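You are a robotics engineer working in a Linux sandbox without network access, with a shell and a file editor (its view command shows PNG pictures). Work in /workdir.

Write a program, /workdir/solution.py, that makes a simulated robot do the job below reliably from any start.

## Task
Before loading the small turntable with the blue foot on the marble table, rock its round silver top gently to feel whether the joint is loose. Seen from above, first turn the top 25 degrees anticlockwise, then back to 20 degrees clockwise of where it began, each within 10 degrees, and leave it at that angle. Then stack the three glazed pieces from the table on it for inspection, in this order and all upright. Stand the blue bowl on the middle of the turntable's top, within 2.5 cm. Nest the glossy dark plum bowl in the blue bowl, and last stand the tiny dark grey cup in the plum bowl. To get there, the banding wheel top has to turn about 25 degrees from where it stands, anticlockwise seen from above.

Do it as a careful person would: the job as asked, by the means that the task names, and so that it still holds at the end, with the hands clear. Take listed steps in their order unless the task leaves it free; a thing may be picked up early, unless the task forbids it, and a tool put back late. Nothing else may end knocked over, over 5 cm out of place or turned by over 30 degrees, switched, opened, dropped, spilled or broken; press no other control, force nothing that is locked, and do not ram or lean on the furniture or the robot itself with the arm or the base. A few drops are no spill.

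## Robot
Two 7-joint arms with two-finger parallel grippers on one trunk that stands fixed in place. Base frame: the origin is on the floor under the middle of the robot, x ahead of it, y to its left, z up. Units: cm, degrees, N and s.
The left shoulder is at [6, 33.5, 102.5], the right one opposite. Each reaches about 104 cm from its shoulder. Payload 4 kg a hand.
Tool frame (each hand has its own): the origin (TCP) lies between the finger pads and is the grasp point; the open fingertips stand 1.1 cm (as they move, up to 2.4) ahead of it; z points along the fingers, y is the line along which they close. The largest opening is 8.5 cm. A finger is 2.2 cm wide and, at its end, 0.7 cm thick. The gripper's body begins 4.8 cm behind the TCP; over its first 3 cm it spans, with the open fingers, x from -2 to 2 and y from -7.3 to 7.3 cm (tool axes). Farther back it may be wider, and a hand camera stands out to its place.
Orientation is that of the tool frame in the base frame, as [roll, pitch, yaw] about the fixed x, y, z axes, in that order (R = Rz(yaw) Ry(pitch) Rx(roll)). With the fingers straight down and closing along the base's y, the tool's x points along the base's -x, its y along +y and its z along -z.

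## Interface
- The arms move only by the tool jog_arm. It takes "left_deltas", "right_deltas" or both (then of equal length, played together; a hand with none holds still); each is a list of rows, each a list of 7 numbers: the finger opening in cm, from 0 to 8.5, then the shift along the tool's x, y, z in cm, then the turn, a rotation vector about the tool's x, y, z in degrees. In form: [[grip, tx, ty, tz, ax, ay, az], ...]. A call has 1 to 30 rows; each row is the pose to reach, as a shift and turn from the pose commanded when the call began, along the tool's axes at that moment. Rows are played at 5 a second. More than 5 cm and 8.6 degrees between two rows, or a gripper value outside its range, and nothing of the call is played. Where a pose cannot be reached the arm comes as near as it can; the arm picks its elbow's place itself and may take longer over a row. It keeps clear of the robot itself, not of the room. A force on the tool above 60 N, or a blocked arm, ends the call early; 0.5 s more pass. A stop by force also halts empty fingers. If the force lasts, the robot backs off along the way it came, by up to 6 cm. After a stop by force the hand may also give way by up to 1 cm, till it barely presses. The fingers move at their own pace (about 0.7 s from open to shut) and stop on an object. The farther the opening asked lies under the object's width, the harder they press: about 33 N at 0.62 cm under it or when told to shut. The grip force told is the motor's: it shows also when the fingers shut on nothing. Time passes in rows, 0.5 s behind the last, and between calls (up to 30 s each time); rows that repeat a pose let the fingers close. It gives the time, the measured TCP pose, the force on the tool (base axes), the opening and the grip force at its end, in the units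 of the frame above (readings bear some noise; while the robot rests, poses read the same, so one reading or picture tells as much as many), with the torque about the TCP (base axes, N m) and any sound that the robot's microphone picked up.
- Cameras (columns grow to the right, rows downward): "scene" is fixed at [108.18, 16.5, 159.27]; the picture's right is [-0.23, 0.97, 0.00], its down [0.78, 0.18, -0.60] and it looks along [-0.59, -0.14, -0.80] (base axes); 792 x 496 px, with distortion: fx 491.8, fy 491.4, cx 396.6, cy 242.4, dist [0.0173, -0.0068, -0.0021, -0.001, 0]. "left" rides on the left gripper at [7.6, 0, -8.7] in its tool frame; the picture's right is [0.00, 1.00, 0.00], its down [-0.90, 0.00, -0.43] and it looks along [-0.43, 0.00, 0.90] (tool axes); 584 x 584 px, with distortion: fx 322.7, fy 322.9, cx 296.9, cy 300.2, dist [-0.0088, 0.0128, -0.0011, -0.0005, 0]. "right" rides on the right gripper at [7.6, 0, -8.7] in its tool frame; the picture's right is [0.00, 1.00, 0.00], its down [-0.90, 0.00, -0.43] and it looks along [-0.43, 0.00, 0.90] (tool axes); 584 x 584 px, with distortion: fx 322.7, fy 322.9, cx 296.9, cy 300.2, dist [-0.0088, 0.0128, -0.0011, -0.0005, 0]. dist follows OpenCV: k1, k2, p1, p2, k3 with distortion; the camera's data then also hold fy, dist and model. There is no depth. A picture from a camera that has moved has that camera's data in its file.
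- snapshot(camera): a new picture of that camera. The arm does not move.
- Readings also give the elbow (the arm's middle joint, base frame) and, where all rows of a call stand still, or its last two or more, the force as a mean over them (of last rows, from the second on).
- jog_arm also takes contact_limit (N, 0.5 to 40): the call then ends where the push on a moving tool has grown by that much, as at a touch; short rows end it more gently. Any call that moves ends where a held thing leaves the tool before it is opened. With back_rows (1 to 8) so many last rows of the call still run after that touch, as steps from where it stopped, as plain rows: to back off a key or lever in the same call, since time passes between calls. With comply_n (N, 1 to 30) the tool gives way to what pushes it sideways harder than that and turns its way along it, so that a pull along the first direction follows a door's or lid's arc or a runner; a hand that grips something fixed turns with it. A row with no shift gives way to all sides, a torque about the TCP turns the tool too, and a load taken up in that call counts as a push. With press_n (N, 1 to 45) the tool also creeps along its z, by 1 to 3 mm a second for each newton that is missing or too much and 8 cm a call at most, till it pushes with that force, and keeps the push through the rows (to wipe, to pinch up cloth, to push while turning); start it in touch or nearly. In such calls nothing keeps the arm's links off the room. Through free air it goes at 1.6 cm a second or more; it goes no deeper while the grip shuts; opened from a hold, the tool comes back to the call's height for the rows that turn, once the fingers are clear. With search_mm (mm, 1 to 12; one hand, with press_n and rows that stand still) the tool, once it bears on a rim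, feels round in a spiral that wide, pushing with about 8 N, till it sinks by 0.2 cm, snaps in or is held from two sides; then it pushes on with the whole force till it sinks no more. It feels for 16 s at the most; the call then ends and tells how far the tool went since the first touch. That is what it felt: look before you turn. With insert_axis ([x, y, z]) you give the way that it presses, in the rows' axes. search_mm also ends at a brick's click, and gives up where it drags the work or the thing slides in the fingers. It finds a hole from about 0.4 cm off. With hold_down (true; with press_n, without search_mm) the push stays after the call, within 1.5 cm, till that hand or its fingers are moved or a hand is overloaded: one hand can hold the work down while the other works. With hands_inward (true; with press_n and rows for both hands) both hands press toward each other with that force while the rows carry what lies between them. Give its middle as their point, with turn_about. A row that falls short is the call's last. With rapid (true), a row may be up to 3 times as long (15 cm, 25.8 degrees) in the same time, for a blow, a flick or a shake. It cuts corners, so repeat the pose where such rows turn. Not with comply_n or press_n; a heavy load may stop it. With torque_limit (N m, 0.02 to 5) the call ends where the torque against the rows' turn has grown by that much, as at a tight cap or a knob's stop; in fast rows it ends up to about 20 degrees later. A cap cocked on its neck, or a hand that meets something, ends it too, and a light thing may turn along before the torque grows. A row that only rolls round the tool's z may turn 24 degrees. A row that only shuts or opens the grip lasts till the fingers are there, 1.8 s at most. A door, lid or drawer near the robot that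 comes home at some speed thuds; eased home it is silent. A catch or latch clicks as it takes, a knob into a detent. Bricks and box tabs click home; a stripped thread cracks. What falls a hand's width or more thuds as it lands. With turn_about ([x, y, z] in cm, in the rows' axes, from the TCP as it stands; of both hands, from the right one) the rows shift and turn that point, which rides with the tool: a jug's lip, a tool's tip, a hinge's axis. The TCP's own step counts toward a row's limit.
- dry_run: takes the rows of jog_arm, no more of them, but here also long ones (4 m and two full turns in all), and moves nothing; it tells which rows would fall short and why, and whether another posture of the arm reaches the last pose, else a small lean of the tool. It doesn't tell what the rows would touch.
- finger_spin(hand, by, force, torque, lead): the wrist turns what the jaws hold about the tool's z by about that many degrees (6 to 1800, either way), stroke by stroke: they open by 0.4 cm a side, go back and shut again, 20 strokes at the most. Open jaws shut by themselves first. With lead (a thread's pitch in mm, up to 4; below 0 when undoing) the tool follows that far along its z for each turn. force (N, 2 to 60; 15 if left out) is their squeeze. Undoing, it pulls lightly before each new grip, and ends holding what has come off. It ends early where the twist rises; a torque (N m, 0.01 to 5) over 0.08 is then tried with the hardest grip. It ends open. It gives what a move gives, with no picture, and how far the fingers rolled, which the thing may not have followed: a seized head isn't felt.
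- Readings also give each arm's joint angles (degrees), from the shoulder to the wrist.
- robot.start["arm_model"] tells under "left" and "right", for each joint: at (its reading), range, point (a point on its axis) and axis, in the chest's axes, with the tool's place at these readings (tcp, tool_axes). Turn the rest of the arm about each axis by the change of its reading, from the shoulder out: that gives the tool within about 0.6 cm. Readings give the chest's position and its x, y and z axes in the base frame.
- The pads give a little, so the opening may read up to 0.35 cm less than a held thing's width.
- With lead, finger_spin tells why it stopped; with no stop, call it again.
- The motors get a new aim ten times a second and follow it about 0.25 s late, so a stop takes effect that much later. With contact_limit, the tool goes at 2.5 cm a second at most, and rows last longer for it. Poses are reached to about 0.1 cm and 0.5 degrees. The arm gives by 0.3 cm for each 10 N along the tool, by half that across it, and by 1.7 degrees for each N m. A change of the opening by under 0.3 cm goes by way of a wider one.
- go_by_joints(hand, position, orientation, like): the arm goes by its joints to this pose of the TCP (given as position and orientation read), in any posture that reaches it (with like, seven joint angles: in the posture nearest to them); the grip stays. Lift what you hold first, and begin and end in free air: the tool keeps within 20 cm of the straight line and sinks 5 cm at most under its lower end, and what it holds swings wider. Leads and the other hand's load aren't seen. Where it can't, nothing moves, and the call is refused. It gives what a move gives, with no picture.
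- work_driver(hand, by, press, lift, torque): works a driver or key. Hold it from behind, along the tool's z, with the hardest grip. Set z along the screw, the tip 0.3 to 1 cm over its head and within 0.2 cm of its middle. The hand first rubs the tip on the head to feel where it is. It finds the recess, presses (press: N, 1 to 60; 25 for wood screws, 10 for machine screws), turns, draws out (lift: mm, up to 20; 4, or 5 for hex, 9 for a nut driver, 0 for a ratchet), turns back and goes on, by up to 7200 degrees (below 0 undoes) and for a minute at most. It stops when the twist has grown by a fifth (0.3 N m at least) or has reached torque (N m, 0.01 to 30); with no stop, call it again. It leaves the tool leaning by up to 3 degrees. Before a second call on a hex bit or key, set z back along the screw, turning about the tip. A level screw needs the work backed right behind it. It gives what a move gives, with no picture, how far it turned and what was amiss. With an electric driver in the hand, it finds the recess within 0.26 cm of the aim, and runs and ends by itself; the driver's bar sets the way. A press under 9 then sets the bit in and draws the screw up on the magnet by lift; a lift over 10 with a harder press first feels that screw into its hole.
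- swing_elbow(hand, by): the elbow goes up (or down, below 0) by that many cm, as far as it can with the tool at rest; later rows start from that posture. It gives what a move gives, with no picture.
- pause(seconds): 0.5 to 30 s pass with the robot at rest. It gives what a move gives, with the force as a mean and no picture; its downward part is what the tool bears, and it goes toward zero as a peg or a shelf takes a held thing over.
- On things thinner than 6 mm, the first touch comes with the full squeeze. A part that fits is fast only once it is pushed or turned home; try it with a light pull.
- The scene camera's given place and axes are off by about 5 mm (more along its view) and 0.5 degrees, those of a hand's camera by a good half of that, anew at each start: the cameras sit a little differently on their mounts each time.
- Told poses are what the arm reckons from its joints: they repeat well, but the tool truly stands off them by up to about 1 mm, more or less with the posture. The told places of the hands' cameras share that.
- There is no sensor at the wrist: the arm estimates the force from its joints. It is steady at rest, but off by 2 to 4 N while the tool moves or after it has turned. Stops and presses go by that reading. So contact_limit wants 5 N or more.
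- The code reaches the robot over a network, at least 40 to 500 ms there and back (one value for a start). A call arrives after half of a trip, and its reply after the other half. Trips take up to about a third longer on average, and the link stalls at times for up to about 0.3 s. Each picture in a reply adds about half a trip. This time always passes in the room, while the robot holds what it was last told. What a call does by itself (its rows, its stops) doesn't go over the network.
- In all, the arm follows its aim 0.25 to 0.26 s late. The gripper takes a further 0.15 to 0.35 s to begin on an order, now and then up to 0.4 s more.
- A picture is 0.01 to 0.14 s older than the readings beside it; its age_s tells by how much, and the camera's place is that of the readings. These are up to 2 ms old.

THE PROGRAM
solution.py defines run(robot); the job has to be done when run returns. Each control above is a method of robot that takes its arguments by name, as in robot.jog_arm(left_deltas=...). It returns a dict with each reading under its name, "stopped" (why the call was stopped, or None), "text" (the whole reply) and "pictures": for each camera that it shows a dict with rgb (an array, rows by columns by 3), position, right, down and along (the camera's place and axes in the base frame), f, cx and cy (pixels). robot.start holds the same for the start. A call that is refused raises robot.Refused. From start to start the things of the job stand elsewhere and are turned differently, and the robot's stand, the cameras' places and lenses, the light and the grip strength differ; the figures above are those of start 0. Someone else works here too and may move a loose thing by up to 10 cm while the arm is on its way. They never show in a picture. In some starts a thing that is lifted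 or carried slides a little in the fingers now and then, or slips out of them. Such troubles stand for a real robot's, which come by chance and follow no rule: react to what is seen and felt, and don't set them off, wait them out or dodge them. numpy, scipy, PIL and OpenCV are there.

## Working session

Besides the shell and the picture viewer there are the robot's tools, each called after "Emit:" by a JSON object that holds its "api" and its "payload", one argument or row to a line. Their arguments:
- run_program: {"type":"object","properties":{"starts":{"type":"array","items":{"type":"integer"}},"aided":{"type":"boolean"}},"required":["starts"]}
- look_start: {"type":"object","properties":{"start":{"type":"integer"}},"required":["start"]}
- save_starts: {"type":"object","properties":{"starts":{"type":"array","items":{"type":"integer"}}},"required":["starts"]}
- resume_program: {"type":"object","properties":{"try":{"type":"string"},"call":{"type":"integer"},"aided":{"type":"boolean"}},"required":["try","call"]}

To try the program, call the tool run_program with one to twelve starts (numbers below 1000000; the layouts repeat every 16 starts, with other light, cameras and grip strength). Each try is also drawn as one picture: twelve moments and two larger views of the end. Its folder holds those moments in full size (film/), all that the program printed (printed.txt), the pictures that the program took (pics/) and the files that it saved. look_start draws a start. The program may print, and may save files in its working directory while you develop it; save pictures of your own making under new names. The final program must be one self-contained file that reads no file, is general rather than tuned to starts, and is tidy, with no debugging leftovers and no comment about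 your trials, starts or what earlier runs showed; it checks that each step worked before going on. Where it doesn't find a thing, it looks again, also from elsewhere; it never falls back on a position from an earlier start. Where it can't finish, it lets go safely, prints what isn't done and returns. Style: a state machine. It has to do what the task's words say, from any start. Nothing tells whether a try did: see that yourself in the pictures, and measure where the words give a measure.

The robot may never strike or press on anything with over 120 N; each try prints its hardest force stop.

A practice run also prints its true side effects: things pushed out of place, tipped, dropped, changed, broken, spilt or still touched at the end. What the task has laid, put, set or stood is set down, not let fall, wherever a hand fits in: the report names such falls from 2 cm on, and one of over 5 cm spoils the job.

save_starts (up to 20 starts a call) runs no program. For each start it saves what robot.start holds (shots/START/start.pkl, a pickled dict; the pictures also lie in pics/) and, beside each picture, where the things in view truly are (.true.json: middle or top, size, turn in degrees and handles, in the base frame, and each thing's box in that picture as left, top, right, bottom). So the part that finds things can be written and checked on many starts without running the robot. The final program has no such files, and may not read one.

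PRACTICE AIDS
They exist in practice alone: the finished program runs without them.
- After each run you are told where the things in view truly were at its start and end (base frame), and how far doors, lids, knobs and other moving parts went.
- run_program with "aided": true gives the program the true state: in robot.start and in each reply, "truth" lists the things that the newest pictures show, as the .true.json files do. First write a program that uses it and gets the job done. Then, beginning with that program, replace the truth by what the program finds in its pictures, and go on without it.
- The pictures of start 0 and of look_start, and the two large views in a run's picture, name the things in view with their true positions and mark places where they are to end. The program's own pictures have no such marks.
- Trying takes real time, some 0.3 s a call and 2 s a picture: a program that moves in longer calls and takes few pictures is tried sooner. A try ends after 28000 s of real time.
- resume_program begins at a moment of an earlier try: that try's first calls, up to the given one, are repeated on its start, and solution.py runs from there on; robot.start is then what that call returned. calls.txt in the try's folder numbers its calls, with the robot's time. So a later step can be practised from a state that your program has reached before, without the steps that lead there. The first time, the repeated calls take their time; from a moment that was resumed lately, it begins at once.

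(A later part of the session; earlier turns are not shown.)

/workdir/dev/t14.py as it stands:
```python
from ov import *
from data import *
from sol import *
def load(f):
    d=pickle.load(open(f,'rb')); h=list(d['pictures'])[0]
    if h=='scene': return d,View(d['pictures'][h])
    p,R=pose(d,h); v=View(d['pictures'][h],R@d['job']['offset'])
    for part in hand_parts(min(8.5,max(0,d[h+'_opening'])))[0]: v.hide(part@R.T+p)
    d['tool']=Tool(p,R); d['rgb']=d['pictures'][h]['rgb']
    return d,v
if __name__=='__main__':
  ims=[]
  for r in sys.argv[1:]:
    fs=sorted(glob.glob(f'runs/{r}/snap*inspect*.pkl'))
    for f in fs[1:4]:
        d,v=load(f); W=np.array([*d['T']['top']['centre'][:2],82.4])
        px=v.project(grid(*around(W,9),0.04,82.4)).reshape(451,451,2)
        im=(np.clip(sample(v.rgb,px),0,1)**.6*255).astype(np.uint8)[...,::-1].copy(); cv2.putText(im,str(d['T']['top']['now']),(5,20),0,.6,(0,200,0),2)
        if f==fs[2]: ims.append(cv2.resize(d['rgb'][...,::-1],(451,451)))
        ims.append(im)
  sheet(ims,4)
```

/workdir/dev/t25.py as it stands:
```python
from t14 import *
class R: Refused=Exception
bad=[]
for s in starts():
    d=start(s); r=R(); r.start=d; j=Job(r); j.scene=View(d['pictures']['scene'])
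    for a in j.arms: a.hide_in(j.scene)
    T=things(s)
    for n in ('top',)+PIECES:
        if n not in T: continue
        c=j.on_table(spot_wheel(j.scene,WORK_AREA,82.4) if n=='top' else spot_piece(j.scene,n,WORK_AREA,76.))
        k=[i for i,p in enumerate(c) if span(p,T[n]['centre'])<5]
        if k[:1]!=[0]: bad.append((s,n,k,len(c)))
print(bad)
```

Emit:
{"api": "run_program", "payload": {
  "starts": [15,16,17,18,19,20,21,22,23,24,25,27],
  "aided": true
}}

```text
start 15: the program ran to its end; ended at 197 s after 95 calls; force stops 0; side effects: none; picture: runs/012_start15/film.png
truly, at the start (base frame, cm): banding wheel top middle [55.0, -4.0, 81.7], turned to 90.0 degrees (shut 0.0, open 360.0); glazed bowl middle [56.6, -30.7, 79.1], turned -86.0 degrees; banding wheel plate top [55.0, -4.0, 82.4], turned 180.0 degrees; glazed bowl middle [84.9, -16.5, 78.8], turned 153.0 degrees; glazed bowl top [56.6, -30.7, 76.6], turned -86.0 degrees; glazed cup middle [55.7, 34.1, 78.3], turned 118.0 degrees; plum bowl top [84.9, -16.5, 76.6], turned 153.0 degrees; stirring stick middle [77.9, 17.0, 85.3], turned -177.0 degrees; glaze brush middle [77.1, 18.0, 85.4], turned -174.0 degrees; banding wheel middle [55.0, -4.0, 78.1], turned 90.0 degrees; glaze jar lid middle [78.0, 32.0, 84.4], turned -90.0 degrees; brush beaker middle [80.0, 18.0, 80.8], turned 180.0 degrees; glaze jar middle [78.0, 32.0, 80.4], turned -90.0 degrees; calliper wing nut middle [45.5, -47.0, 77.4], turned to 0.0 degrees (shut 0.0, open 180.0); calliper leg middle [52.9, -44.7, 76.6], turned to 0.0 degrees (shut 0.0, open 60.0)
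truly, at the end (base frame, cm): banding wheel top middle [55.0, -4.0, 81.7], turned to 68.0 degrees (shut 0.0, open 360.0); glazed bowl middle [55.2, -3.8, 85.6], turned -78.0 degrees; banding wheel plate top [55.0, -4.0, 82.4], turned 158.0 degrees; glazed bowl middle [55.3, -3.8, 85.9], turned -153.0 degrees; glazed bowl top [55.2, -3.8, 83.0], turned -78.0 degrees; glazed cup middle [55.5, -3.7, 86.0], turned 78.0 degrees; plum bowl top [55.3, -3.8, 83.6], turned -153.0 degrees; calliper wing nut middle [45.5, -47.0, 77.4], turned to 0.0 degrees (shut 0.0, open 180.0); calliper leg middle [52.9, -44.7, 76.6], turned to 0.0 degrees (shut 0.0, open 60.0); wooden callipers middle [54.3, -48.8, 76.9], turned 180.0 degrees; unfired clay bowl middle [55.0, 62.0, 78.7], turned 180.0 degrees; wine glass middle [72.0, -56.0, 85.7], turned 180.0 degrees; rubber stamp middle [51.0, -65.0, 79.5], turned -90.0 degrees
truly, parts that move: banding wheel top turns from 0 (shut) to 360 (open) degrees: 90 at the start, 68 to 114.9 on the way, 68 at the end; calliper wing nut turns from 0 (shut) to 180 (open) degrees: 0 at the start, 0 to 0 on the way, 0 at the end; calliper leg turns from 0 (shut) to 60 (open) degrees: 0 at the start, 0 to 0 on the way, 0 at the end; ink pad lid turns from 0 (shut) to 150 (open) degrees: -0 at the start, -0 to -0 on the way, -0 at the end
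Done: the top was rocked and stands at -25 degrees, with the pieces stacked on it.

start 16: the program ran to its end; ended at 177 s after 94 calls; force stops 0; side effects: none; picture: runs/012_start16/film.png
truly, at the start (base frame, cm): banding wheel top middle [60.0, 1.0, 81.7], turned to 90.0 degrees (shut 0.0, open 360.0); glazed bowl middle [56.8, -25.0, 79.1], turned -97.0 degrees; banding wheel plate top [60.0, 1.0, 82.4], turned 180.0 degrees; glazed bowl middle [81.7, -9.6, 78.8], turned -121.0 degrees; glazed bowl top [56.8, -25.0, 76.6], turned -97.0 degrees; glazed cup middle [51.1, 31.0, 78.3], turned 139.0 degrees; plum bowl top [81.7, -9.6, 76.6], turned -121.0 degrees; banding wheel middle [60.0, 1.0, 78.1], turned 90.0 degrees; stirring stick middle [82.9, 22.0, 85.3], turned -177.0 degrees; glaze brush middle [82.1, 23.0, 85.4], turned -174.0 degrees; glaze jar lid middle [83.0, 37.0, 84.4], turned -90.0 degrees; calliper wing nut middle [50.5, -42.0, 77.4], turned to 0.0 degrees (shut 0.0, open 180.0); brush beaker middle [85.0, 23.0, 80.8], turned -180.0 degrees; calliper leg middle [57.9, -39.7, 76.6], turned to 0.0 degrees (shut 0.0, open 60.0); glaze jar middle [83.0, 37.0, 80.4], turned -90.0 degrees
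truly, at the end (base frame, cm): banding wheel top middle [60.0, 1.0, 81.7], turned to 68.2 degrees (shut 0.0, open 360.0); glazed bowl middle [59.8, 0.9, 85.6], turned -47.0 degrees; banding wheel plate top [60.0, 1.0, 82.4], turned 158.0 degrees; glazed bowl middle [59.9, 0.8, 85.9], turned -53.0 degrees; glazed bowl top [59.8, 0.9, 83.0], turned -47.0 degrees; glazed cup middle [59.8, 0.8, 86.0], turned 110.0 degrees; plum bowl top [59.9, 0.8, 83.6], turned -53.0 degrees; calliper wing nut middle [50.5, -42.0, 77.4], turned to 0.0 degrees (shut 0.0, open 180.0); calliper leg middle [57.9, -39.7, 76.6], turned to 0.0 degrees (shut 0.0, open 60.0); wooden callipers middle [59.3, -43.8, 76.9], turned -180.0 degrees; rubber stamp middle [56.0, -60.0, 79.5], turned -90.0 degrees
truly, parts that move: banding wheel top turns from 0 (shut) to 360 (open) degrees: 90 at the start, 68 to 114.9 on the way, 68.2 at the end; calliper wing nut turns from 0 (shut) to 180 (open) degrees: 0 at the start, 0 to 0 on the way, 0 at the end; calliper leg turns from 0 (shut) to 60 (open) degrees: 0 at the start, 0 to 0 on the way, 0 at the end
Done: the top was rocked and stands at -24 degrees, with the pieces stacked on it.

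start 17: the program ran to its end; ended at 181 s after 94 calls; force stops 0; side effects: none; picture: runs/012_start17/film.png
truly, at the start (base frame, cm): banding wheel top middle [55.0, 1.0, 81.7], turned to 90.0 degrees (shut 0.0, open 360.0); glazed bowl middle [59.3, -27.8, 79.1], turned 166.0 degrees; banding wheel plate top [55.0, 1.0, 82.4], turned 180.0 degrees; glazed bowl middle [83.7, -14.6, 78.8], turned 72.0 degrees; glazed bowl top [59.3, -27.8, 76.6], turned 166.0 degrees; glazed cup middle [66.3, 38.5, 78.3], turned -79.0 degrees; plum bowl top [83.7, -14.6, 76.6], turned 72.0 degrees; calliper leg middle [52.9, -39.7, 76.6], turned to 0.0 degrees (shut 0.0, open 60.0); calliper wing nut middle [45.5, -42.0, 77.4], turned to 0.0 degrees (shut 0.0, open 180.0); banding wheel middle [55.0, 1.0, 78.1], turned 90.0 degrees; wooden callipers middle [54.3, -43.8, 76.9], turned 180.0 degrees; wine glass middle [72.0, -51.0, 85.7], turned 180.0 degrees; stirring stick middle [77.9, 22.0, 85.3], turned -177.0 degrees; glaze brush middle [77.1, 23.0, 85.4], turned -174.0 degrees; white wine bottle middle [85.0, -41.0, 90.8], turned -100.0 degrees
truly, at the end (base frame, cm): banding wheel top middle [55.0, 1.0, 81.7], turned to 67.8 degrees (shut 0.0, open 360.0); glazed bowl middle [55.0, 0.9, 85.6], turned -150.0 degrees; banding wheel plate top [55.0, 1.0, 82.4], turned 158.0 degrees; glazed bowl middle [55.0, 0.9, 85.9], turned 133.0 degrees; glazed bowl top [55.0, 0.9, 83.0], turned -150.0 degrees; glazed cup middle [55.2, 1.0, 86.0], turned -118.0 degrees; plum bowl top [55.0, 0.9, 83.6], turned 133.0 degrees; calliper wing nut middle [45.5, -42.0, 77.4], turned to 0.0 degrees (shut 0.0, open 180.0); calliper leg middle [52.9, -39.7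, 76.6], turned to 0.0 degrees (shut 0.0, open 60.0); wooden callipers middle [54.3, -43.8, 76.9], turned 180.0 degrees; rubber stamp middle [51.0, -60.0, 79.5], turned -90.0 degrees; wine glass middle [72.0, -51.0, 85.7], turned 180.0 degrees
truly, parts that move: banding wheel top turns from 0 (shut) to 360 (open) degrees: 90 at the start, 67.8 to 115.4 on the way, 67.8 at the end; calliper leg turns from 0 (shut) to 60 (open) degrees: 0 at the start, 0 to 0 on the way, 0 at the end; calliper wing nut turns from 0 (shut) to 180 (open) degrees: 0 at the start, 0 to 0 on the way, 0 at the end
Done: the top was rocked and stands at -24 degrees, with the pieces stacked on it.

start 18: the program ran to its end; ended at 225 s after 103 calls; force stops 0; side effects: none; picture: runs/012_start18/film.png
truly, at the start (base frame, cm): banding wheel top middle [50.0, 1.0, 81.7], turned to 90.0 degrees (shut 0.0, open 360.0); glazed bowl middle [62.0, -30.2, 79.1], turned -91.0 degrees; banding wheel plate top [50.0, 1.0, 82.4], turned 180.0 degrees; glazed bowl middle [77.2, -11.1, 78.8], turned 137.0 degrees; glazed bowl top [62.0, -30.2, 76.6], turned -91.0 degrees; glazed cup middle [53.9, 40.4, 78.3], turned -14.0 degrees; plum bowl top [77.2, -11.1, 76.6], turned 137.0 degrees; calliper leg middle [47.9, -39.7, 76.6], turned to 0.0 degrees (shut 0.0, open 60.0); calliper wing nut middle [40.5, -42.0, 77.4], turned to 0.0 degrees (shut 0.0, open 180.0); wooden callipers middle [49.3, -43.8, 76.9], turned 180.0 degrees; banding wheel middle [50.0, 1.0, 78.1], turned 90.0 degrees; wine glass middle [67.0, -51.0, 85.7], turned 180.0 degrees; stirring stick middle [72.9, 22.0, 85.3], turned -177.0 degrees; white wine bottle middle [80.0, -41.0, 90.8], turned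 -100.0 degrees; glaze brush middle [72.1, 23.0, 85.4], turned -174.0 degrees; brush beaker middle [75.0, 23.0, 80.8], turned 180.0 degrees
truly, at the end (base frame, cm): banding wheel top middle [50.0, 1.0, 81.7], turned to 70.1 degrees (shut 0.0, open 360.0); glazed bowl middle [50.1, 0.9, 85.6], turned -10.0 degrees; banding wheel plate top [50.0, 1.0, 82.4], turned 160.0 degrees; glazed bowl middle [50.1, 0.8, 85.9], turned -148.0 degrees; glazed bowl top [50.1, 0.9, 83.0], turned -10.0 degrees; glazed cup middle [50.4, 1.0, 86.0], turned -74.0 degrees; plum bowl top [50.1, 0.8, 83.6], turned -148.0 degrees; calliper wing nut middle [40.5, -42.0, 77.4], turned to 0.0 degrees (shut 0.0, open 180.0); calliper leg middle [47.9, -39.7, 76.6], turned to 0.0 degrees (shut 0.0, open 60.0); wooden callipers middle [49.3, -43.8, 76.9], turned 180.0 degrees; wine glass middle [67.0, -51.0, 85.7], turned 180.0 degrees; rubber stamp middle [46.0, -60.0, 79.5], turned -90.0 degrees; lid middle [80.0, -41.0, 104.7], turned -100.0 degrees; glaze jar lid middle [73.0, 37.0, 84.4], turned -90.0 degrees; stirring stick middle [72.9, 22.0, 85.3], turned -177.0 degrees; glaze brush middle [72.1, 23.0, 85.4], turned -174.0 degrees
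truly, parts that move: banding wheel top turns from 0 (shut) to 360 (open) degrees: 90 at the start, 68.7 to 114.6 on the way, 70.1 at the end; calliper leg turns from 0 (shut) to 60 (open) degrees: 0 at the start, 0 to 0 on the way, 0 at the end; calliper wing nut turns from 0 (shut) to 180 (open) degrees: 0 at the start, 0 to 0 on the way, 0 at the end
Done: the top was rocked and stands at -21 degrees, with the pieces stacked on it.

start 19: the program ran to its end; ended at 216 s after 112 calls; force stops 0; side effects: none; picture: runs/012_start19/film.png
truly, at the start (base frame, cm): banding wheel top middle [55.0, 6.0, 81.7], turned to 90.0 degrees (shut 0.0, open 360.0); glazed bowl middle [65.0, -23.0, 79.1], turned 180.0 degrees; banding wheel plate top [55.0, 6.0, 82.4], turned 180.0 degrees; glazed bowl middle [74.0, -4.0, 78.8], turned -161.0 degrees; glazed bowl top [65.0, -23.0, 76.6], turned 180.0 degrees; glazed cup middle [69.6, 11.4, 78.3], turned 52.0 degrees; plum bowl top [74.0, -4.0, 76.6], turned -161.0 degrees; calliper leg middle [52.9, -34.7, 76.6], turned to 0.0 degrees (shut 0.0, open 60.0); calliper wing nut middle [45.5, -37.0, 77.4], turned to 0.0 degrees (shut 0.0, open 180.0); wooden callipers middle [54.3, -38.8, 76.9], turned 180.0 degrees; banding wheel middle [55.0, 6.0, 78.1], turned 90.0 degrees; wine glass middle [72.0, -46.0, 85.7], turned 180.0 degrees; lid middle [85.0, -36.0, 104.7], turned -100.0 degrees; rubber stamp middle [51.0, -55.0, 79.5], turned -90.0 degrees; white wine bottle middle [85.0, -36.0, 90.8], turned -100.0 degrees; stirring stick middle [77.9, 27.0, 85.3], turned -177.0 degrees
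truly, at the end (base frame, cm): banding wheel top middle [55.0, 6.0, 81.7], turned to 68.1 degrees (shut 0.0, open 360.0); glazed bowl middle [55.0, 5.7, 85.6], turned -132.0 degrees; glazed bowl middle [55.0, 5.7, 85.9], turned -144.0 degrees; glazed bowl top [55.0, 5.7, 83.0], turned -132.0 degrees; glazed cup middle [54.4, 5.3, 86.0], turned -74.0 degrees; plum bowl top [55.0, 5.7, 83.7], turned -144.0 degrees; calliper wing nut middle [45.5, -37.0, 77.4], turned to 0.0 degrees (shut 0.0, open 180.0); calliper leg middle [52.9, -34.7, 76.6], turned to 0.0 degrees (shut 0.0, open 60.0); wooden callipers middle [54.3, -38.8, 76.9], turned 180.0 degrees; rubber stamp middle [51.0, -55.0, 79.5], turned -90.0 degrees; wine glass middle [72.0, -46.0, 85.7], turned 180.0 degrees
truly, parts that move: banding wheel top turns from 0 (shut) to 360 (open) degrees: 90 at the start, 67.3 to 114.8 on the way, 68.1 at the end; calliper leg turns from 0 (shut) to 60 (open) degrees: 0 at the start, 0 to 0 on the way, 0 at the end; calliper wing nut turns from 0 (shut) to 180 (open) degrees: 0 at the start, 0 to 0 on the way, 0 at the end
Done: the top was rocked and stands at -23 degrees, with the pieces stacked on it.

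start 20: the program ran to its end; ended at 181 s after 95 calls; force stops 0; side effects: none; picture: runs/012_start20/film.png
truly, at the start (base frame, cm): banding wheel top middle [55.0, 6.0, 81.7], turned to 90.0 degrees (shut 0.0, open 360.0); glazed bowl middle [54.4, -24.0, 79.1], turned -92.0 degrees; banding wheel plate top [55.0, 6.0, 82.4], turned 180.0 degrees; glazed bowl middle [76.8, -8.0, 78.8], turned 43.0 degrees; glazed bowl top [54.4, -24.0, 76.6], turned -92.0 degrees; glazed cup middle [51.7, 43.9, 78.3], turned -2.0 degrees; plum bowl top [76.8, -8.0, 76.6], turned 43.0 degrees; calliper leg middle [52.9, -34.7, 76.6], turned to 0.0 degrees (shut 0.0, open 60.0); calliper wing nut middle [45.5, -37.0, 77.4], turned to 0.0 degrees (shut 0.0, open 180.0); wooden callipers middle [54.3, -38.8, 76.9], turned -180.0 degrees; banding wheel middle [55.0, 6.0, 78.1], turned 90.0 degrees; wine glass middle [72.0, -46.0, 85.7], turned -180.0 degrees; stirring stick middle [77.9, 27.0, 85.3], turned -177.0 degrees; glaze brush middle [77.1, 28.0, 85.4], turned -174.0 degrees; glaze jar lid middle [78.0, 42.0, 84.4], turned -90.0 degrees; white wine bottle middle [85.0, -36.0, 90.8], turned -100.0 degrees
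truly, at the end (base frame, cm): banding wheel top middle [55.0, 6.0, 81.7], turned to 70.2 degrees (shut 0.0, open 360.0); glazed bowl middle [55.0, 5.7, 85.6], turned -68.0 degrees; banding wheel plate top [55.0, 6.0, 82.4], turned 160.0 degrees; glazed bowl middle [54.7, 5.4, 86.2], turned 95.0 degrees; glazed bowl top [55.0, 5.7, 83.0], turned -68.0 degrees; glazed cup middle [54.8, 5.3, 86.3], turned -51.0 degrees; plum bowl top [54.6, 5.3, 84.0], turned 95.0 degrees; calliper wing nut middle [45.5, -37.0, 77.4], turned to 0.0 degrees (shut 0.0, open 180.0); calliper leg middle [52.9, -34.7, 76.6], turned to 0.0 degrees (shut 0.0, open 60.0); wooden callipers middle [54.3, -38.8, 76.9], turned -180.0 degrees; rubber stamp middle [51.0, -55.0, 79.5], turned -90.0 degrees; wine glass middle [72.0, -46.0, 85.7], turned -180.0 degrees
truly, parts that move: banding wheel top turns from 0 (shut) to 360 (open) degrees: 90 at the start, 69.3 to 115.6 on the way, 70.2 at the end; calliper leg turns from 0 (shut) to 60 (open) degrees: 0 at the start, 0 to 0 on the way, 0 at the end; calliper wing nut turns from 0 (shut) to 180 (open) degrees: 0 at the start, 0 to 0 on the way, 0 at the end; ink pad lid turns from 0 (shut) to 150 (open) degrees: -0 at the start, -0 to -0 on the way, -0 at the end
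Done: the top was rocked and stands at -21 degrees, with the pieces stacked on it.

start 21: the program ran to its end; ended at 207 s after 102 calls; force stops 0; side effects: none; picture: runs/012_start21/film.png
truly, at the start (base frame, cm): banding wheel top middle [55.0, -4.0, 81.7], turned to 90.0 degrees (shut 0.0, open 360.0); glazed bowl middle [65.7, -31.6, 79.1], turned -170.0 degrees; banding wheel plate top [55.0, -4.0, 82.4], turned 180.0 degrees; glazed bowl middle [85.2, -21.9, 78.8], turned 56.0 degrees; glazed bowl top [65.7, -31.6, 76.6], turned -170.0 degrees; glazed cup middle [62.3, 29.5, 78.3], turned -58.0 degrees; plum bowl top [85.2, -21.9, 76.6], turned 56.0 degrees; calliper wing nut middle [45.5, -47.0, 77.4], turned to 0.0 degrees (shut 0.0, open 180.0); calliper leg middle [52.9, -44.7, 76.6], turned to 0.0 degrees (shut 0.0, open 60.0); wooden callipers middle [54.3, -48.8, 76.9], turned 180.0 degrees; banding wheel middle [55.0, -4.0, 78.1], turned 90.0 degrees; wine glass middle [72.0, -56.0, 85.7], turned 180.0 degrees; stirring stick middle [77.9, 17.0, 85.3], turned -177.0 degrees; glaze brush middle [77.1, 18.0, 85.4], turned -174.0 degrees; lid middle [85.0, -46.0, 104.7], turned -100.0 degrees; rubber stamp middle [51.0, -65.0, 79.5], turned -90.0 degrees
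truly, at the end (base frame, cm): banding wheel top middle [55.0, -4.0, 81.7], turned to 69.1 degrees (shut 0.0, open 360.0); glazed bowl middle [55.1, -4.1, 85.6], turned -99.0 degrees; banding wheel plate top [55.0, -4.0, 82.4], turned 159.0 degrees; glazed bowl middle [54.9, -4.3, 85.9], turned 81.0 degrees; glazed bowl top [55.1, -4.1, 83.0], turned -99.0 degrees; glazed cup middle [54.6, -4.1, 86.0], turned -109.0 degrees; plum bowl top [54.9, -4.3, 83.6], turned 81.0 degrees; calliper wing nut middle [45.5, -47.0, 77.4], turned to 0.0 degrees (shut 0.0, open 180.0); calliper leg middle [52.9, -44.7, 76.6], turned to 0.0 degrees (shut 0.0, open 60.0); wooden callipers middle [54.3, -48.8, 76.9], turned 180.0 degrees; unfired clay bowl middle [55.0, 62.0, 78.7], turned 180.0 degrees; wine glass middle [72.0, -56.0, 85.7], turned 180.0 degrees; rubber stamp middle [51.0, -65.0, 79.5], turned -90.0 degrees
truly, parts that move: banding wheel top turns from 0 (shut) to 360 (open) degrees: 90 at the start, 69 to 116.6 on the way, 69.1 at the end; calliper wing nut turns from 0 (shut) to 180 (open) degrees: 0 at the start, 0 to 0 on the way, 0 at the end; calliper leg turns from 0 (shut) to 60 (open) degrees: 0 at the start, 0 to 0 on the way, 0 at the end
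Done: the top was rocked and stands at -23 degrees, with the pieces stacked on it.

start 22: the program ran to its end; ended at 195 s after 101 calls; force stops 0; side effects: none; picture: runs/012_start22/film.png
truly, at the start (base frame, cm): banding wheel top middle [55.0, -4.0, 81.7], turned to 90.0 degrees (shut 0.0, open 360.0); glazed bowl middle [62.4, -34.1, 79.1], turned -6.0 degrees; banding wheel plate top [55.0, -4.0, 82.4], turned 180.0 degrees; glazed bowl middle [83.7, -12.1, 78.8], turned -132.0 degrees; glazed bowl top [62.4, -34.1, 76.6], turned -6.0 degrees; glazed cup middle [56.3, 32.9, 78.3], turned 157.0 degrees; plum bowl top [83.7, -12.1, 76.6], turned -132.0 degrees; banding wheel middle [55.0, -4.0, 78.1], turned 90.0 degrees; calliper wing nut middle [45.5, -47.0, 77.4], turned to 0.0 degrees (shut 0.0, open 180.0); calliper leg middle [52.9, -44.7, 76.6], turned to 0.0 degrees (shut 0.0, open 60.0); wooden callipers middle [54.3, -48.8, 76.9], turned 180.0 degrees; stirring stick middle [77.9, 17.0, 85.3], turned -177.0 degrees; glaze brush middle [77.1, 18.0, 85.4], turned -174.0 degrees; lid middle [85.0, -46.0, 104.7], turned -100.0 degrees; wine glass middle [72.0, -56.0, 85.7], turned 180.0 degrees
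truly, at the end (base frame, cm): banding wheel top middle [55.0, -4.0, 81.7], turned to 71.9 degrees (shut 0.0, open 360.0); glazed bowl middle [55.2, -4.0, 85.6], turned 49.0 degrees; banding wheel plate top [55.0, -4.0, 82.4], turned 162.0 degrees; glazed bowl middle [55.1, -4.2, 85.9], turned -96.0 degrees; glazed bowl top [55.2, -4.0, 83.0], turned 49.0 degrees; glazed cup middle [55.1, -4.3, 86.0], turned 129.0 degrees; plum bowl top [55.1, -4.2, 83.6], turned -96.0 degrees; calliper wing nut middle [45.5, -47.0, 77.4], turned to 0.0 degrees (shut 0.0, open 180.0); calliper leg middle [52.9, -44.7, 76.6], turned to 0.0 degrees (shut 0.0, open 60.0); wooden callipers middle [54.3, -48.8, 76.9], turned 180.0 degrees; unfired clay bowl middle [55.0, 62.0, 78.7], turned 180.0 degrees; rubber stamp middle [51.0, -65.0, 79.5], turned -90.0 degrees; wine glass middle [72.0, -56.0, 85.7], turned 180.0 degrees
truly, parts that move: banding wheel top turns from 0 (shut) to 360 (open) degrees: 90 at the start, 70.2 to 114.8 on the way, 71.9 at the end; calliper wing nut turns from 0 (shut) to 180 (open) degrees: 0 at the start, 0 to 0 on the way, 0 at the end; calliper leg turns from 0 (shut) to 60 (open) degrees: 0 at the start, 0 to 0 on the way, 0 at the end
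Done: the top was rocked and stands at -20 degrees, with the pieces stacked on it.

start 23: the program ran to its end; ended at 211 s after 95 calls; force stops 0; side effects: none; picture: runs/012_start23/film.png
truly, at the start (base frame, cm): banding wheel top middle [55.0, 1.0, 81.7], turned to 90.0 degrees (shut 0.0, open 360.0); glazed bowl middle [48.2, -28.0, 79.1], turned -83.0 degrees; banding wheel plate top [55.0, 1.0, 82.4], turned 180.0 degrees; glazed bowl middle [67.9, -16.1, 78.8], turned -5.0 degrees; glazed bowl top [48.2, -28.0, 76.6], turned -83.0 degrees; glazed cup middle [54.2, 31.8, 78.3], turned -112.0 degrees; plum bowl top [67.9, -16.1, 76.6], turned -5.0 degrees; banding wheel middle [55.0, 1.0, 78.1], turned 90.0 degrees; calliper wing nut middle [45.5, -42.0, 77.4], turned to 0.0 degrees (shut 0.0, open 180.0); calliper leg middle [52.9, -39.7, 76.6], turned to 0.0 degrees (shut 0.0, open 60.0); stirring stick middle [77.9, 22.0, 85.3], turned -177.0 degrees; wooden callipers middle [54.3, -43.8, 76.9], turned -180.0 degrees; glaze brush middle [77.1, 23.0, 85.4], turned -174.0 degrees
truly, at the end (base frame, cm): banding wheel top middle [55.0, 1.0, 81.7], turned to 70.4 degrees (shut 0.0, open 360.0); glazed bowl middle [55.0, 1.3, 85.6], turned -56.0 degrees; banding wheel plate top [55.0, 1.0, 82.4], turned 160.0 degrees; glazed bowl middle [55.0, 1.2, 85.9], turned 24.0 degrees; glazed bowl top [55.0, 1.3, 83.0], turned -56.0 degrees; glazed cup middle [55.2, 1.3, 86.0], turned -143.0 degrees; plum bowl top [55.0, 1.2, 83.6], turned 24.0 degrees; calliper wing nut middle [45.5, -42.0, 77.4], turned to 0.0 degrees (shut 0.0, open 180.0); calliper leg middle [52.9, -39.7, 76.6], turned to 0.0 degrees (shut 0.0, open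 60.0); wooden callipers middle [54.3, -43.8, 76.9], turned -180.0 degrees; rubber stamp middle [51.0, -60.0, 79.5], turned -90.0 degrees; wine glass middle [72.0, -51.0, 85.7], turned -180.0 degrees
truly, parts that move: banding wheel top turns from 0 (shut) to 360 (open) degrees: 90 at the start, 69.6 to 114.5 on the way, 70.4 at the end; calliper wing nut turns from 0 (shut) to 180 (open) degrees: 0 at the start, 0 to 0 on the way, 0 at the end; calliper leg turns from 0 (shut) to 60 (open) degrees: 0 at the start, 0 to 0 on the way, 0 at the end
Done: the top was rocked and stands at -21 degrees, with the pieces stacked on it.

start 24: the program ran to its end; ended at 203 s after 93 calls; force stops 0; side effects: none; picture: runs/012_start24/film.png
truly, at the start (base frame, cm): banding wheel top middle [60.0, 6.0, 81.7], turned to 90.0 degrees (shut 0.0, open 360.0); glazed bowl middle [65.7, -26.5, 79.1], turned -96.0 degrees; banding wheel plate top [60.0, 6.0, 82.4], turned 180.0 degrees; glazed bowl middle [85.1, -4.4, 78.8], turned -41.0 degrees; glazed bowl top [65.7, -26.5, 76.6], turned -96.0 degrees; glazed cup middle [66.0, 32.1, 78.3], turned -3.0 degrees; plum bowl top [85.1, -4.4, 76.6], turned -41.0 degrees; banding wheel middle [60.0, 6.0, 78.1], turned 90.0 degrees; stirring stick middle [82.9, 27.0, 85.3], turned -177.0 degrees; glaze brush middle [82.1, 28.0, 85.4], turned -174.0 degrees; calliper wing nut middle [50.5, -37.0, 77.4], turned to 0.0 degrees (shut 0.0, open 180.0); calliper leg middle [57.9, -34.7, 76.6], turned to 0.0 degrees (shut 0.0, open 60.0); brush beaker middle [85.0, 28.0, 80.8], turned 180.0 degrees; glaze jar lid middle [83.0, 42.0, 84.4], turned -90.0 degrees; wooden callipers middle [59.3, -38.8,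 76.9], turned 180.0 degrees; glaze jar middle [83.0, 42.0, 80.4], turned -90.0 degrees
truly, at the end (base frame, cm): banding wheel top middle [60.0, 6.0, 81.7], turned to 70.3 degrees (shut 0.0, open 360.0); glazed bowl middle [60.1, 5.8, 85.6], turned -45.0 degrees; banding wheel plate top [60.0, 6.0, 82.4], turned 160.0 degrees; glazed bowl middle [60.1, 5.6, 85.9], turned -5.0 degrees; glazed bowl top [60.1, 5.8, 83.0], turned -45.0 degrees; glazed cup middle [60.1, 5.4, 86.0], turned -32.0 degrees; plum bowl top [60.1, 5.6, 83.6], turned -5.0 degrees; calliper wing nut middle [50.5, -37.0, 77.4], turned to 0.0 degrees (shut 0.0, open 180.0); calliper leg middle [57.9, -34.7, 76.6], turned to 0.0 degrees (shut 0.0, open 60.0); wooden callipers middle [59.3, -38.8, 76.9], turned 180.0 degrees; rubber stamp middle [56.0, -55.0, 79.5], turned -90.0 degrees; wine glass middle [77.0, -46.0, 85.7], turned 180.0 degrees
truly, parts that move: banding wheel top turns from 0 (shut) to 360 (open) degrees: 90 at the start, 69.9 to 114.7 on the way, 70.3 at the end; calliper wing nut turns from 0 (shut) to 180 (open) degrees: 0 at the start, 0 to 0 on the way, 0 at the end; calliper leg turns from 0 (shut) to 60 (open) degrees: 0 at the start, 0 to 0 on the way, 0 at the end
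Done: the top was rocked and stands at -22 degrees, with the pieces stacked on it.

start 25: the program ran to its end; ended at 249 s after 106 calls; force stops 0; side effects: none; picture: runs/012_start25/film.png
truly, at the start (base frame, cm): banding wheel top middle [60.0, 1.0, 81.7], turned to 90.0 degrees (shut 0.0, open 360.0); glazed bowl middle [75.6, -31.7, 79.1], turned -88.0 degrees; banding wheel plate top [60.0, 1.0, 82.4], turned 180.0 degrees; glazed bowl middle [80.0, -8.5, 78.8], turned -42.0 degrees; glazed bowl top [75.6, -31.7, 76.6], turned -88.0 degrees; glazed cup middle [76.0, 12.3, 78.3], turned -156.0 degrees; plum bowl top [80.0, -8.5, 76.6], turned -42.0 degrees; calliper wing nut middle [50.5, -42.0, 77.4], turned to 0.0 degrees (shut 0.0, open 180.0); calliper leg middle [57.9, -39.7, 76.6], turned to 0.0 degrees (shut 0.0, open 60.0); banding wheel middle [60.0, 1.0, 78.1], turned 90.0 degrees; wooden callipers middle [59.3, -43.8, 76.9], turned 180.0 degrees; stirring stick middle [82.9, 22.0, 85.3], turned -177.0 degrees; glaze brush middle [82.1, 23.0, 85.4], turned -174.0 degrees; glaze jar lid middle [83.0, 37.0, 84.4], turned -90.0 degrees; wine glass middle [77.0, -51.0, 85.7], turned 180.0 degrees; brush beaker middle [85.0, 23.0, 80.8], turned 180.0 degrees
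truly, at the end (base frame, cm): banding wheel top middle [60.0, 1.0, 81.7], turned to 65.5 degrees (shut 0.0, open 360.0); glazed bowl middle [60.1, 0.9, 85.6], turned -32.0 degrees; banding wheel plate top [60.0, 1.0, 82.4], turned 155.0 degrees; glazed bowl middle [60.2, 0.9, 85.9], turned -35.0 degrees; glazed bowl top [60.1, 0.9, 83.0], turned -32.0 degrees; glazed cup middle [60.3, 0.9, 86.0], turned 104.0 degrees; plum bowl top [60.2, 0.9, 83.6], turned -35.0 degrees; calliper wing nut middle [50.5, -42.0, 77.4], turned to 0.0 degrees (shut 0.0, open 180.0); calliper leg middle [57.9, -39.7, 76.6], turned to 0.0 degrees (shut 0.0, open 60.0); wooden callipers middle [59.3, -43.8, 76.9], turned 180.0 degrees; rubber stamp middle [56.0, -60.0, 79.5], turned -90.0 degrees
truly, parts that move: banding wheel top turns from 0 (shut) to 360 (open) degrees: 90 at the start, 65.5 to 114.9 on the way, 65.5 at the end; calliper wing nut turns from 0 (shut) to 180 (open) degrees: 0 at the start, 0 to 0 on the way, 0 at the end; calliper leg turns from 0 (shut) to 60 (open) degrees: 0 at the start, 0 to 0 on the way, 0 at the end
Done: the top was rocked and stands at -26 degrees, with the pieces stacked on it.

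start 27: the program ran to its end; ended at 202 s after 94 calls; force stops 0; side effects: none; picture: runs/012_start27/film.png
truly, at the start (base frame, cm): banding wheel top middle [55.0, 1.0, 81.7], turned to 90.0 degrees (shut 0.0, open 360.0); glazed bowl middle [51.7, -27.9, 79.1], turned -172.0 degrees; banding wheel plate top [55.0, 1.0, 82.4], turned 180.0 degrees; glazed bowl middle [79.5, -16.0, 78.8], turned 156.0 degrees; glazed bowl top [51.7, -27.9, 76.6], turned -172.0 degrees; glazed cup middle [67.0, 4.2, 78.3], turned -83.0 degrees; plum bowl top [79.5, -16.0, 76.6], turned 156.0 degrees; banding wheel middle [55.0, 1.0, 78.1], turned 90.0 degrees; stirring stick middle [77.9, 22.0, 85.3], turned -177.0 degrees; glaze brush middle [77.1, 23.0, 85.4], turned -174.0 degrees; calliper wing nut middle [45.5, -42.0, 77.4], turned to 0.0 degrees (shut 0.0, open 180.0); calliper leg middle [52.9, -39.7, 76.6], turned to 0.0 degrees (shut 0.0, open 60.0); wooden callipers middle [54.3, -43.8, 76.9], turned 180.0 degrees; brush beaker middle [80.0, 23.0, 80.8], turned 180.0 degrees; glaze jar lid middle [78.0, 37.0, 84.4], turned -90.0 degrees; wine glass middle [72.0, -51.0, 85.7], turned 180.0 degrees
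truly, at the end (base frame, cm): banding wheel top middle [55.0, 1.0, 81.7], turned to 68.1 degrees (shut 0.0, open 360.0); glazed bowl middle [55.3, 1.0, 85.6], turned -79.0 degrees; banding wheel plate top [55.0, 1.0, 82.4], turned 158.0 degrees; glazed bowl middle [55.2, 0.9, 85.9], turned -150.0 degrees; glazed bowl top [55.3, 1.0, 83.0], turned -79.0 degrees; glazed cup middle [54.4, 0.2, 86.0], turned -144.0 degrees; plum bowl top [55.2, 0.9, 83.6], turned -150.0 degrees; calliper wing nut middle [45.5, -42.0, 77.4], turned to 0.0 degrees (shut 0.0, open 180.0); calliper leg middle [52.9, -39.7, 76.6], turned to 0.0 degrees (shut 0.0, open 60.0); wooden callipers middle [54.3, -43.8, 76.9], turned 180.0 degrees; rubber stamp middle [51.0, -60.0, 79.5], turned -90.0 degrees; wine glass middle [72.0, -51.0, 85.7], turned 180.0 degrees
truly, parts that move: banding wheel top turns from 0 (shut) to 360 (open) degrees: 90 at the start, 67.6 to 114.2 on the way, 68.1 at the end; calliper wing nut turns from 0 (shut) to 180 (open) degrees: 0 at the start, 0 to 0 on the way, 0 at the end; calliper leg turns from 0 (shut) to 60 (open) degrees: 0 at the start, 0 to 0 on the way, 0 at the end
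Done: the top was rocked and stands at -24 degrees, with the pieces stacked on it.
```

```bash
cd /workdir; python dev/rep.py 012
```

```text
012_start15 top 68.0 tilts [0, 0, 0] ['view2-plum'] 
    blue r 4.0 tip16 roll130 str39.1 T room16.9 risk0.0000 | #41 fall 0.0 tilt 0>0 off [0. 0.] bluemove [0. 0.] top -0.6
    plum r 4.0 tip13 roll74 str68.7 T room10.6 risk0.0029 | #65 fall 1.4 tilt 3>0 off [0.3 0.3] bluemove [-0.2 -0.1] top -1.0
    cup  l 7.0 tip0 roll108 str50.3 T room19.3 risk0.0000 | #90 fall 0.0 tilt 0>0 off [0.3 0.1] bluemove [0. 0.] top +0.0
012_start16 top 68.2 tilts [0, 0, 0] [] 
    blue r 4.0 tip16 roll84 str37.1 T room13.8 risk0.0000 | #42 fall 0.2 tilt 1>0 off [0. 0.] bluemove [-0.1 -0.1] top +0.0
    plum r 4.0 tip13 roll52 str68.9 T room2.4 risk0.0068 | #64 fall 1.4 tilt 3>0 off [0.  0.2] bluemove [-0.1  0.1] top -1.7
    cup  l 7.0 tip0 roll103 str45.9 T room13.9 risk0.0000 | #89 fall 0.0 tilt 0>0 off [ 0.  -0.1] bluemove [0. 0.] top +0.0
012_start17 top 67.8 tilts [0, 0, 0] [] 
    blue r 4.0 tip16 roll80 str39.2 T room12.5 risk0.0000 | #42 fall 0.2 tilt 0>0 off [0. 0.] bluemove [0. 0.] top +0.0
    plum r 4.0 tip23 roll61 str63.2 T room8.4 risk0.0000 | #64 fall 1.5 tilt 2>0 off [0.  0.1] bluemove [0. 0.] top -0.6
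    cup  l 7.0 tip0 roll112 str61.2 T room20.9 risk0.0000 | #89 fall 0.0 tilt 0>0 off [0.2 0.1] bluemove [0. 0.] top -0.2
012_start18 top 70.1 tilts [0, 0, 0] ['> follow_piece False blue@[ 61.83 -30.28  79.15] lean 0.0 err [-1.77  5.42  0.05] true 0'] 
    blue r 4.0 tip16 roll34 str46.8 T room12.2 risk0.0000
    blue r 4.0 tip19 roll57 str46.8 T room14.8 risk0.0032 | #51 fall 0.0 tilt 0>0 off [0. 0.] bluemove [0. 0.] top +0.1
    plum r 4.0 tip13 roll48 str64.9 T room7.9 risk0.0003 | #73 fall 1.3 tilt 3>0 off [0.1 0.2] bluemove [0. 0.] top +1.0
    cup  l 7.0 tip0 roll104 str48.9 T room21.1 risk0.0000 | #98 fall 0.0 tilt 1>0 off [0.3 0.1] bluemove [0. 0.] top +0.0
012_start19 top 68.1 tilts [0, 0, 0] ["!! SNAG carry Snag('the right arm did not get where it should: stopped in row 6 (right hand): the held thing l"] 
    blue r 4.0 tip16 roll81 str45.5 T room12.7 risk0.0000
    blue r 4.0 tip16 roll76 str40.9 T room13.0 risk0.0000 | #59 fall 0.1 tilt 0>0 off [0. 0.] bluemove [-0.2 -0.2] top -0.1
    plum r 4.0 tip13 roll113 str62.3 T room3.0 risk0.0000 | #81 fall 1.4 tilt 2>5 off [0.  0.1] bluemove [0. 0.] top -0.1
    cup  l 7.0 tip0 roll-9 str67.8 T room2.1 risk0.0000 | #107 fall 0.0 tilt 1>0 off [-0.6 -0.4] bluemove [0. 0.] top +0.0
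012_start20 top 70.2 tilts [0, 6, 6] [] 
    blue r 4.0 tip16 roll131 str37.8 T room21.7 risk0.0000 | #43 fall 0.2 tilt 1>0 off [0. 0.] bluemove [-0.1 -0.1] top +0.0
    plum r 4.0 tip13 roll71 str63.2 T room4.4 risk0.0000 | #65 fall 1.2 tilt 2>7 off [0.  0.2] bluemove [0. 0.] top -0.2
    cup  l 7.0 tip0 roll103 str47.3 T room19.2 risk0.0000 | #90 fall 0.2 tilt 1>6 off [-0.4 -0.5] bluemove [0. 0.] top -0.2
012_start21 top 69.1 tilts [0, 0, 0] ['> follow_piece False blue@[ 65.59 -31.51  79.15] lean 0.0 err [-5.21 -2.31  0.05] true 0'] 
    blue r 4.0 tip25 roll55 str50.8 T room5.7 risk0.0008
    blue r 4.0 tip19 roll51 str55.3 T room7.6 risk0.0001 | #49 fall 0.1 tilt 0>0 off [0. 0.] bluemove [0. 0.] top -0.1
    plum r 4.0 tip18 roll104 str64.9 T room12.7 risk0.0068 | #72 fall 1.5 tilt 3>0 off [0.3 0.3] bluemove [0. 0.] top -1.2
    cup  l 7.0 tip0 roll107 str56.9 T room15.7 risk0.0000 | #97 fall 0.0 tilt 1>0 off [-0.4 -0.2] bluemove [0. 0.] top +0.0
012_start22 top 71.9 tilts [0, 0, 0] ['> follow_piece False cup@[56.38 32.73 78.3 ] lean 0.0 err [ 7.38  0.13 -0.  ] true 0'] 
    blue r 4.0 tip16 roll83 str42.1 T room12.3 risk0.0000 | #41 fall 0.1 tilt 0>0 off [0. 0.] bluemove [ 0.  -0.1] top -0.7
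    plum r 4.0 tip13 roll80 str68.2 T room8.5 risk0.0000 | #63 fall 1.4 tilt 3>0 off [0.2 0.4] bluemove [0.  0.1] top +1.7
    cup  l 7.0 tip0 roll104 str51.0 T room18.2 risk0.0000
    cup  l 7.0 tip0 roll117 str43.9 T room19.7 risk0.0000 | #96 fall 0.0 tilt 1>0 off [-0.1 -0.3] bluemove [0. 0.] top -0.2
012_start23 top 70.4 tilts [0, 0, 0] [] 
    blue r 4.0 tip16 roll149 str48.9 T room7.7 risk0.0000 | #43 fall 0.2 tilt 1>0 off [0. 0.] bluemove [-0.1  0.1] top +0.0
    plum r 4.0 tip13 roll87 str51.7 T room2.9 risk0.0000 | #65 fall 1.6 tilt 2>0 off [0.1 0.1] bluemove [0. 0.] top +0.4
    cup  l 7.0 tip0 roll116 str48.9 T room13.2 risk0.0000 | #90 fall 0.0 tilt 1>0 off [ 0.2 -0.1] bluemove [0. 0.] top +0.3
012_start24 top 70.3 tilts [0, 0, 0] [] 
    blue r 4.0 tip16 roll74 str46.1 T room14.7 risk0.0000 | #42 fall 0.1 tilt 1>0 off [0. 0.] bluemove [0. 0.] top +0.4
    plum r 4.0 tip18 roll91 str68.7 T room4.8 risk0.0000 | #64 fall 1.3 tilt 1>0 off [0.1 0.2] bluemove [0. 0.] top +0.3
    cup  l 7.0 tip0 roll108 str60.5 T room9.1 risk0.0000 | #88 fall 0.0 tilt 0>0 off [ 0.  -0.3] bluemove [0. 0.] top +0.0
012_start25 top 65.5 tilts [0, 0, 0] ['> follow_piece False blue@[ 75.89 -31.61  79.15] lean 0.0 err [0.29 0.09 0.05] true 0'] 
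    blue r 4.0 tip16 roll72 str55.4 T room11.9 risk0.0003
    blue r 4.0 tip16 roll70 str55.6 T room11.8 risk0.0002 | #53 fall 0.0 tilt 1>0 off [0. 0.] bluemove [0.1 0. ] top +0.3
    plum r 4.0 tip13 roll113 str66.3 T room2.7 risk0.0000 | #75 fall 1.5 tilt 2>0 off [0.2 0.3] bluemove [-0.1  0. ] top -1.9
    cup  l 7.0 tip10 roll19 str68.2 T room3.4 risk0.0006 | #101 fall 0.0 tilt 0>0 off [0.2 0. ] bluemove [0. 0.] top +0.0
012_start27 top 68.1 tilts [0, 0, 0] [] 
    blue r 4.0 tip16 roll11 str41.3 T room8.7 risk0.0000 | #43 fall 0.1 tilt 1>0 off [0. 0.] bluemove [0.1 0. ] top -1.4
    plum r 4.0 tip13 roll78 str63.0 T room8.0 risk0.0000 | #65 fall 1.5 tilt 2>0 off [0.1 0.1] bluemove [0. 0.] top +0.2
    cup  l 2.2 tip0 roll58 str70.0 T room1.2 risk0.0000 | #89 fall 0.1 tilt 3>0 off [-0.8 -0.8] bluemove [0. 0.] top -0.1
```

```bash
cd /workdir; sed -i 's/d=start(s); r=R/d,T=start(s); r=R/; /T=things(s)/d' dev/t25.py; python dev/t25.py; c() { sed -E 's/ J6,7=\[[^]]*\]//' | cut -c1-190; }; grep -B8 -A2 "SNAG" runs/012_start19/log.txt | c; echo; grep -B7 -A1 "follow_piece False" runs/012_start25/log.txt | c; grep "top=" runs/012_start25/log.txt | tail -5 | c; echo; sed -n '/PICK_UP cup/,/INSPECT/p' runs/012_start27/log.txt | c; grep read_wheel runs/012_start27/log.txt | tail -2 | cut -c1-250
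```

```text
[(13, 'cup', [1], 2), (54, 'top', [1], 5)]
  32 snap r t=67.3 
    > follow_piece True blue@[ 64.81 -22.88  79.15] lean 0.0 err [-0.19  0.12  0.05] true 0
  33 jog_ r t=70.0 P=[57.96,-23.38,82.37] o=0.71 F=[0.1,-1.4,1.6] blue=([65.0,-23.2,79.2],179.0,1) 
  34 jog_ r t=72.5 P=[57.95,-23.35,84.37] o=0.71 F=[-1.0,-0.7,-3.0] blue=([65.0,-23.1,81.2],179.0,1) 
CARRY blue
  35 snap r t=72.5 
    > read_hold [-0.02  4.93  7.92] blue@[ 64.81 -22.96  81.24] lean 0.6 err [-0.19  0.14  0.04] true 1
  36 jog_ r t=74.8 P=[57.98,-23.36,91.27] o=0.0 F=[-2.4,-0.5,0.8] blue=([60.0,-23.3,79.1],177.0,0) stopped in row 6 (right hand): the held thing left the tool; the commanded pose is now the
!! SNAG carry Snag('the right arm did not get where it should: stopped in row 6 (right hand): the held thing left the tool; the commanded pose is now the measured one')
RECOVER blue
  37 jog_ r t=76.6 P=[57.98,-23.36,91.27] o=4.0 F=[-2.4,-0.3,1.2] 

  28 jog_ r t=74.3 P=[64.33,-29.31,97.72] o=4.0 F=[2.0,-2.2,3.0] 
  29 jog_ r t=77.2 P=[67.24,-29.72,87.18] o=4.0 F=[1.2,-1.0,3.9] 
  30 snap r t=77.2 
    > follow_piece True blue@[ 75.89 -31.61  79.15] lean 0.0 err [0.29 0.09 0.05] true 0
PICK_UP blue
  31 jog_ r t=81.8 P=[69.2,-30.11,82.34] o=4.0 F=[0.8,-0.2,0.3] 
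  32 snap r t=81.8 
    > follow_piece False blue@[ 75.89 -31.61  79.15] lean 0.0 err [0.29 0.09 0.05] true 0
  33 jog_ r t=85.4 P=[68.38,-30.03,85.25] o=4.0 F=[0.8,-0.3,-0.8] 
  20 jog_ l t=54.5 P=[59.88,1.09,83.73] o=8.53 F=[0.2,0.3,-1.6] top=68.3 
  52 jog_ r t=123.8 P=[55.19,-4.06,88.76] o=0.76 F=[0.3,0.3,-1.8] top=68.6 blue=([60.1,0.9,85.6],-28.0,1) 
  53 jog_ r t=126.1 P=[55.18,-4.02,88.79] o=4.04 F=[0.2,0.2,0.0] top=68.9 blue=([60.2,0.9,85.6],-28.0,0) 
  74 jog_ r t=169.3 P=[55.62,-3.05,91.67] o=0.52 F=[0.5,0.0,-1.8] top=67.4 blue=([60.2,0.9,85.6],-30.0,0) plum=([60.4,1.2,87.4],-38.0,2) 
  75 jog_ r t=171.5 P=[55.6,-3.04,91.67] o=3.0 F=[0.7,0.4,0.2] top=65.5 blue=([60.1,0.9,85.6],-32.0,0) plum=([60.2,0.9,85.9],-35.0,0) 

PICK_UP cup
  77 jog_ l t=164.6 P=[69.06,4.48,81.0] o=2.23 F=[-1.4,-1.7,1.5] 
  78 snap l t=164.6 
    > follow_piece True cup@[66.98  4.29 78.3 ] lean 0.0 err [-0.02  0.09 -0.  ] true 0
  79 jog_ l t=166.8 P=[69.08,4.46,81.03] o=0.71 F=[-0.7,-2.9,1.0] cup=([67.1,4.2,78.4],-84.0,3) 
  80 jog_ l t=168.8 P=[69.09,4.48,83.1] o=0.71 F=[-1.0,0.2,-1.1] cup=([67.1,4.2,80.4],-84.0,3) 
CARRY cup
  81 snap l t=168.8 
    > read_hold [-0.52  2.09  5.1 ] cup@[66.93  4.75 80.31] lean 0.3 err [-0.17  0.55 -0.09] true 3
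  82 jog_ l t=172.3 P=[66.15,5.77,97.53] o=0.71 F=[0.4,-0.9,-1.6] cup=([64.2,5.5,94.9],-84.0,3) 
  83 jog_ l t=175.9 P=[55.69,-1.25,97.56] o=0.71 F=[0.9,-0.6,-2.1] cup=([54.5,0.3,94.9],-144.0,3) 
SET_DOWN cup
  84 snap l t=175.9 cup=([54.4,0.3,94.9],-144.0,3) 
    > read_hold [-0.55  2.08  5.31] cup@[54.88  0.79 94.57] lean 0.4 err [ 0.48  0.49 -0.33] true 3
    > read_seat True [55.01  0.81 83.8 ]
  85 jog_ l t=179.4 P=[55.77,-1.24,92.16] o=0.71 F=[1.1,-1.2,-2.3] cup=([54.6,0.3,89.5],-144.0,3) 
  86 snap l t=179.4 
    > read_hold [-0.77  2.07  5.37] cup@[55.17  0.95 89.11] lean 0.4 err [ 0.57  0.65 -0.39] true 3
  87 jog_ l t=184.9 P=[55.67,-1.36,89.62] o=0.71 F=[-1.2,0.6,2.2] cup=([54.5,0.2,87.0],-144.0,3) 
  88 jog_ l t=188.1 P=[55.62,-1.44,88.65] o=0.71 F=[0.2,-0.3,1.5] top=68.2 cup=([54.5,0.2,86.1],-144.0,3) 
  89 jog_ l t=190.8 P=[55.63,-1.43,88.48] o=2.23 F=[-0.1,-1.1,-1.4] top=68.1 cup=([54.4,0.2,86.0],-144.0,0) 
  90 jog_ l t=193.3 P=[55.59,-1.48,91.45] o=2.23 F=[1.0,-1.6,-2.0] 
  91 jog_ l t=194.7 P=[55.58,-1.68,97.01] o=2.23 F=[2.5,-0.7,-0.9] 
INSPECT None
    > read_wheel [54.88  0.94 82.4 ] angle -23.0 true -22.2 blue@[55.05  0.95 85.55] lean 0.0 err [-0.25 -0.05 -0.05] true 0 | plum@[54.81  0.78 86.04] lean 1.2 err [-0.39 -0.12  0.14] true 0
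    > read_wheel [55.06  0.98 82.4 ] angle -24.0 true -21.9 blue@[55.29  1.   85.55] lean 0.0 err [-0.01 -0.   -0.05] true 0 | plum@[55.1   0.75 86.03] lean 1.3 err [-0.1  -0.15  0.13] true 0 | cup@[54.23  0.22 86.09] lean 2.9 err [-0.17  0.02  0.09]
```

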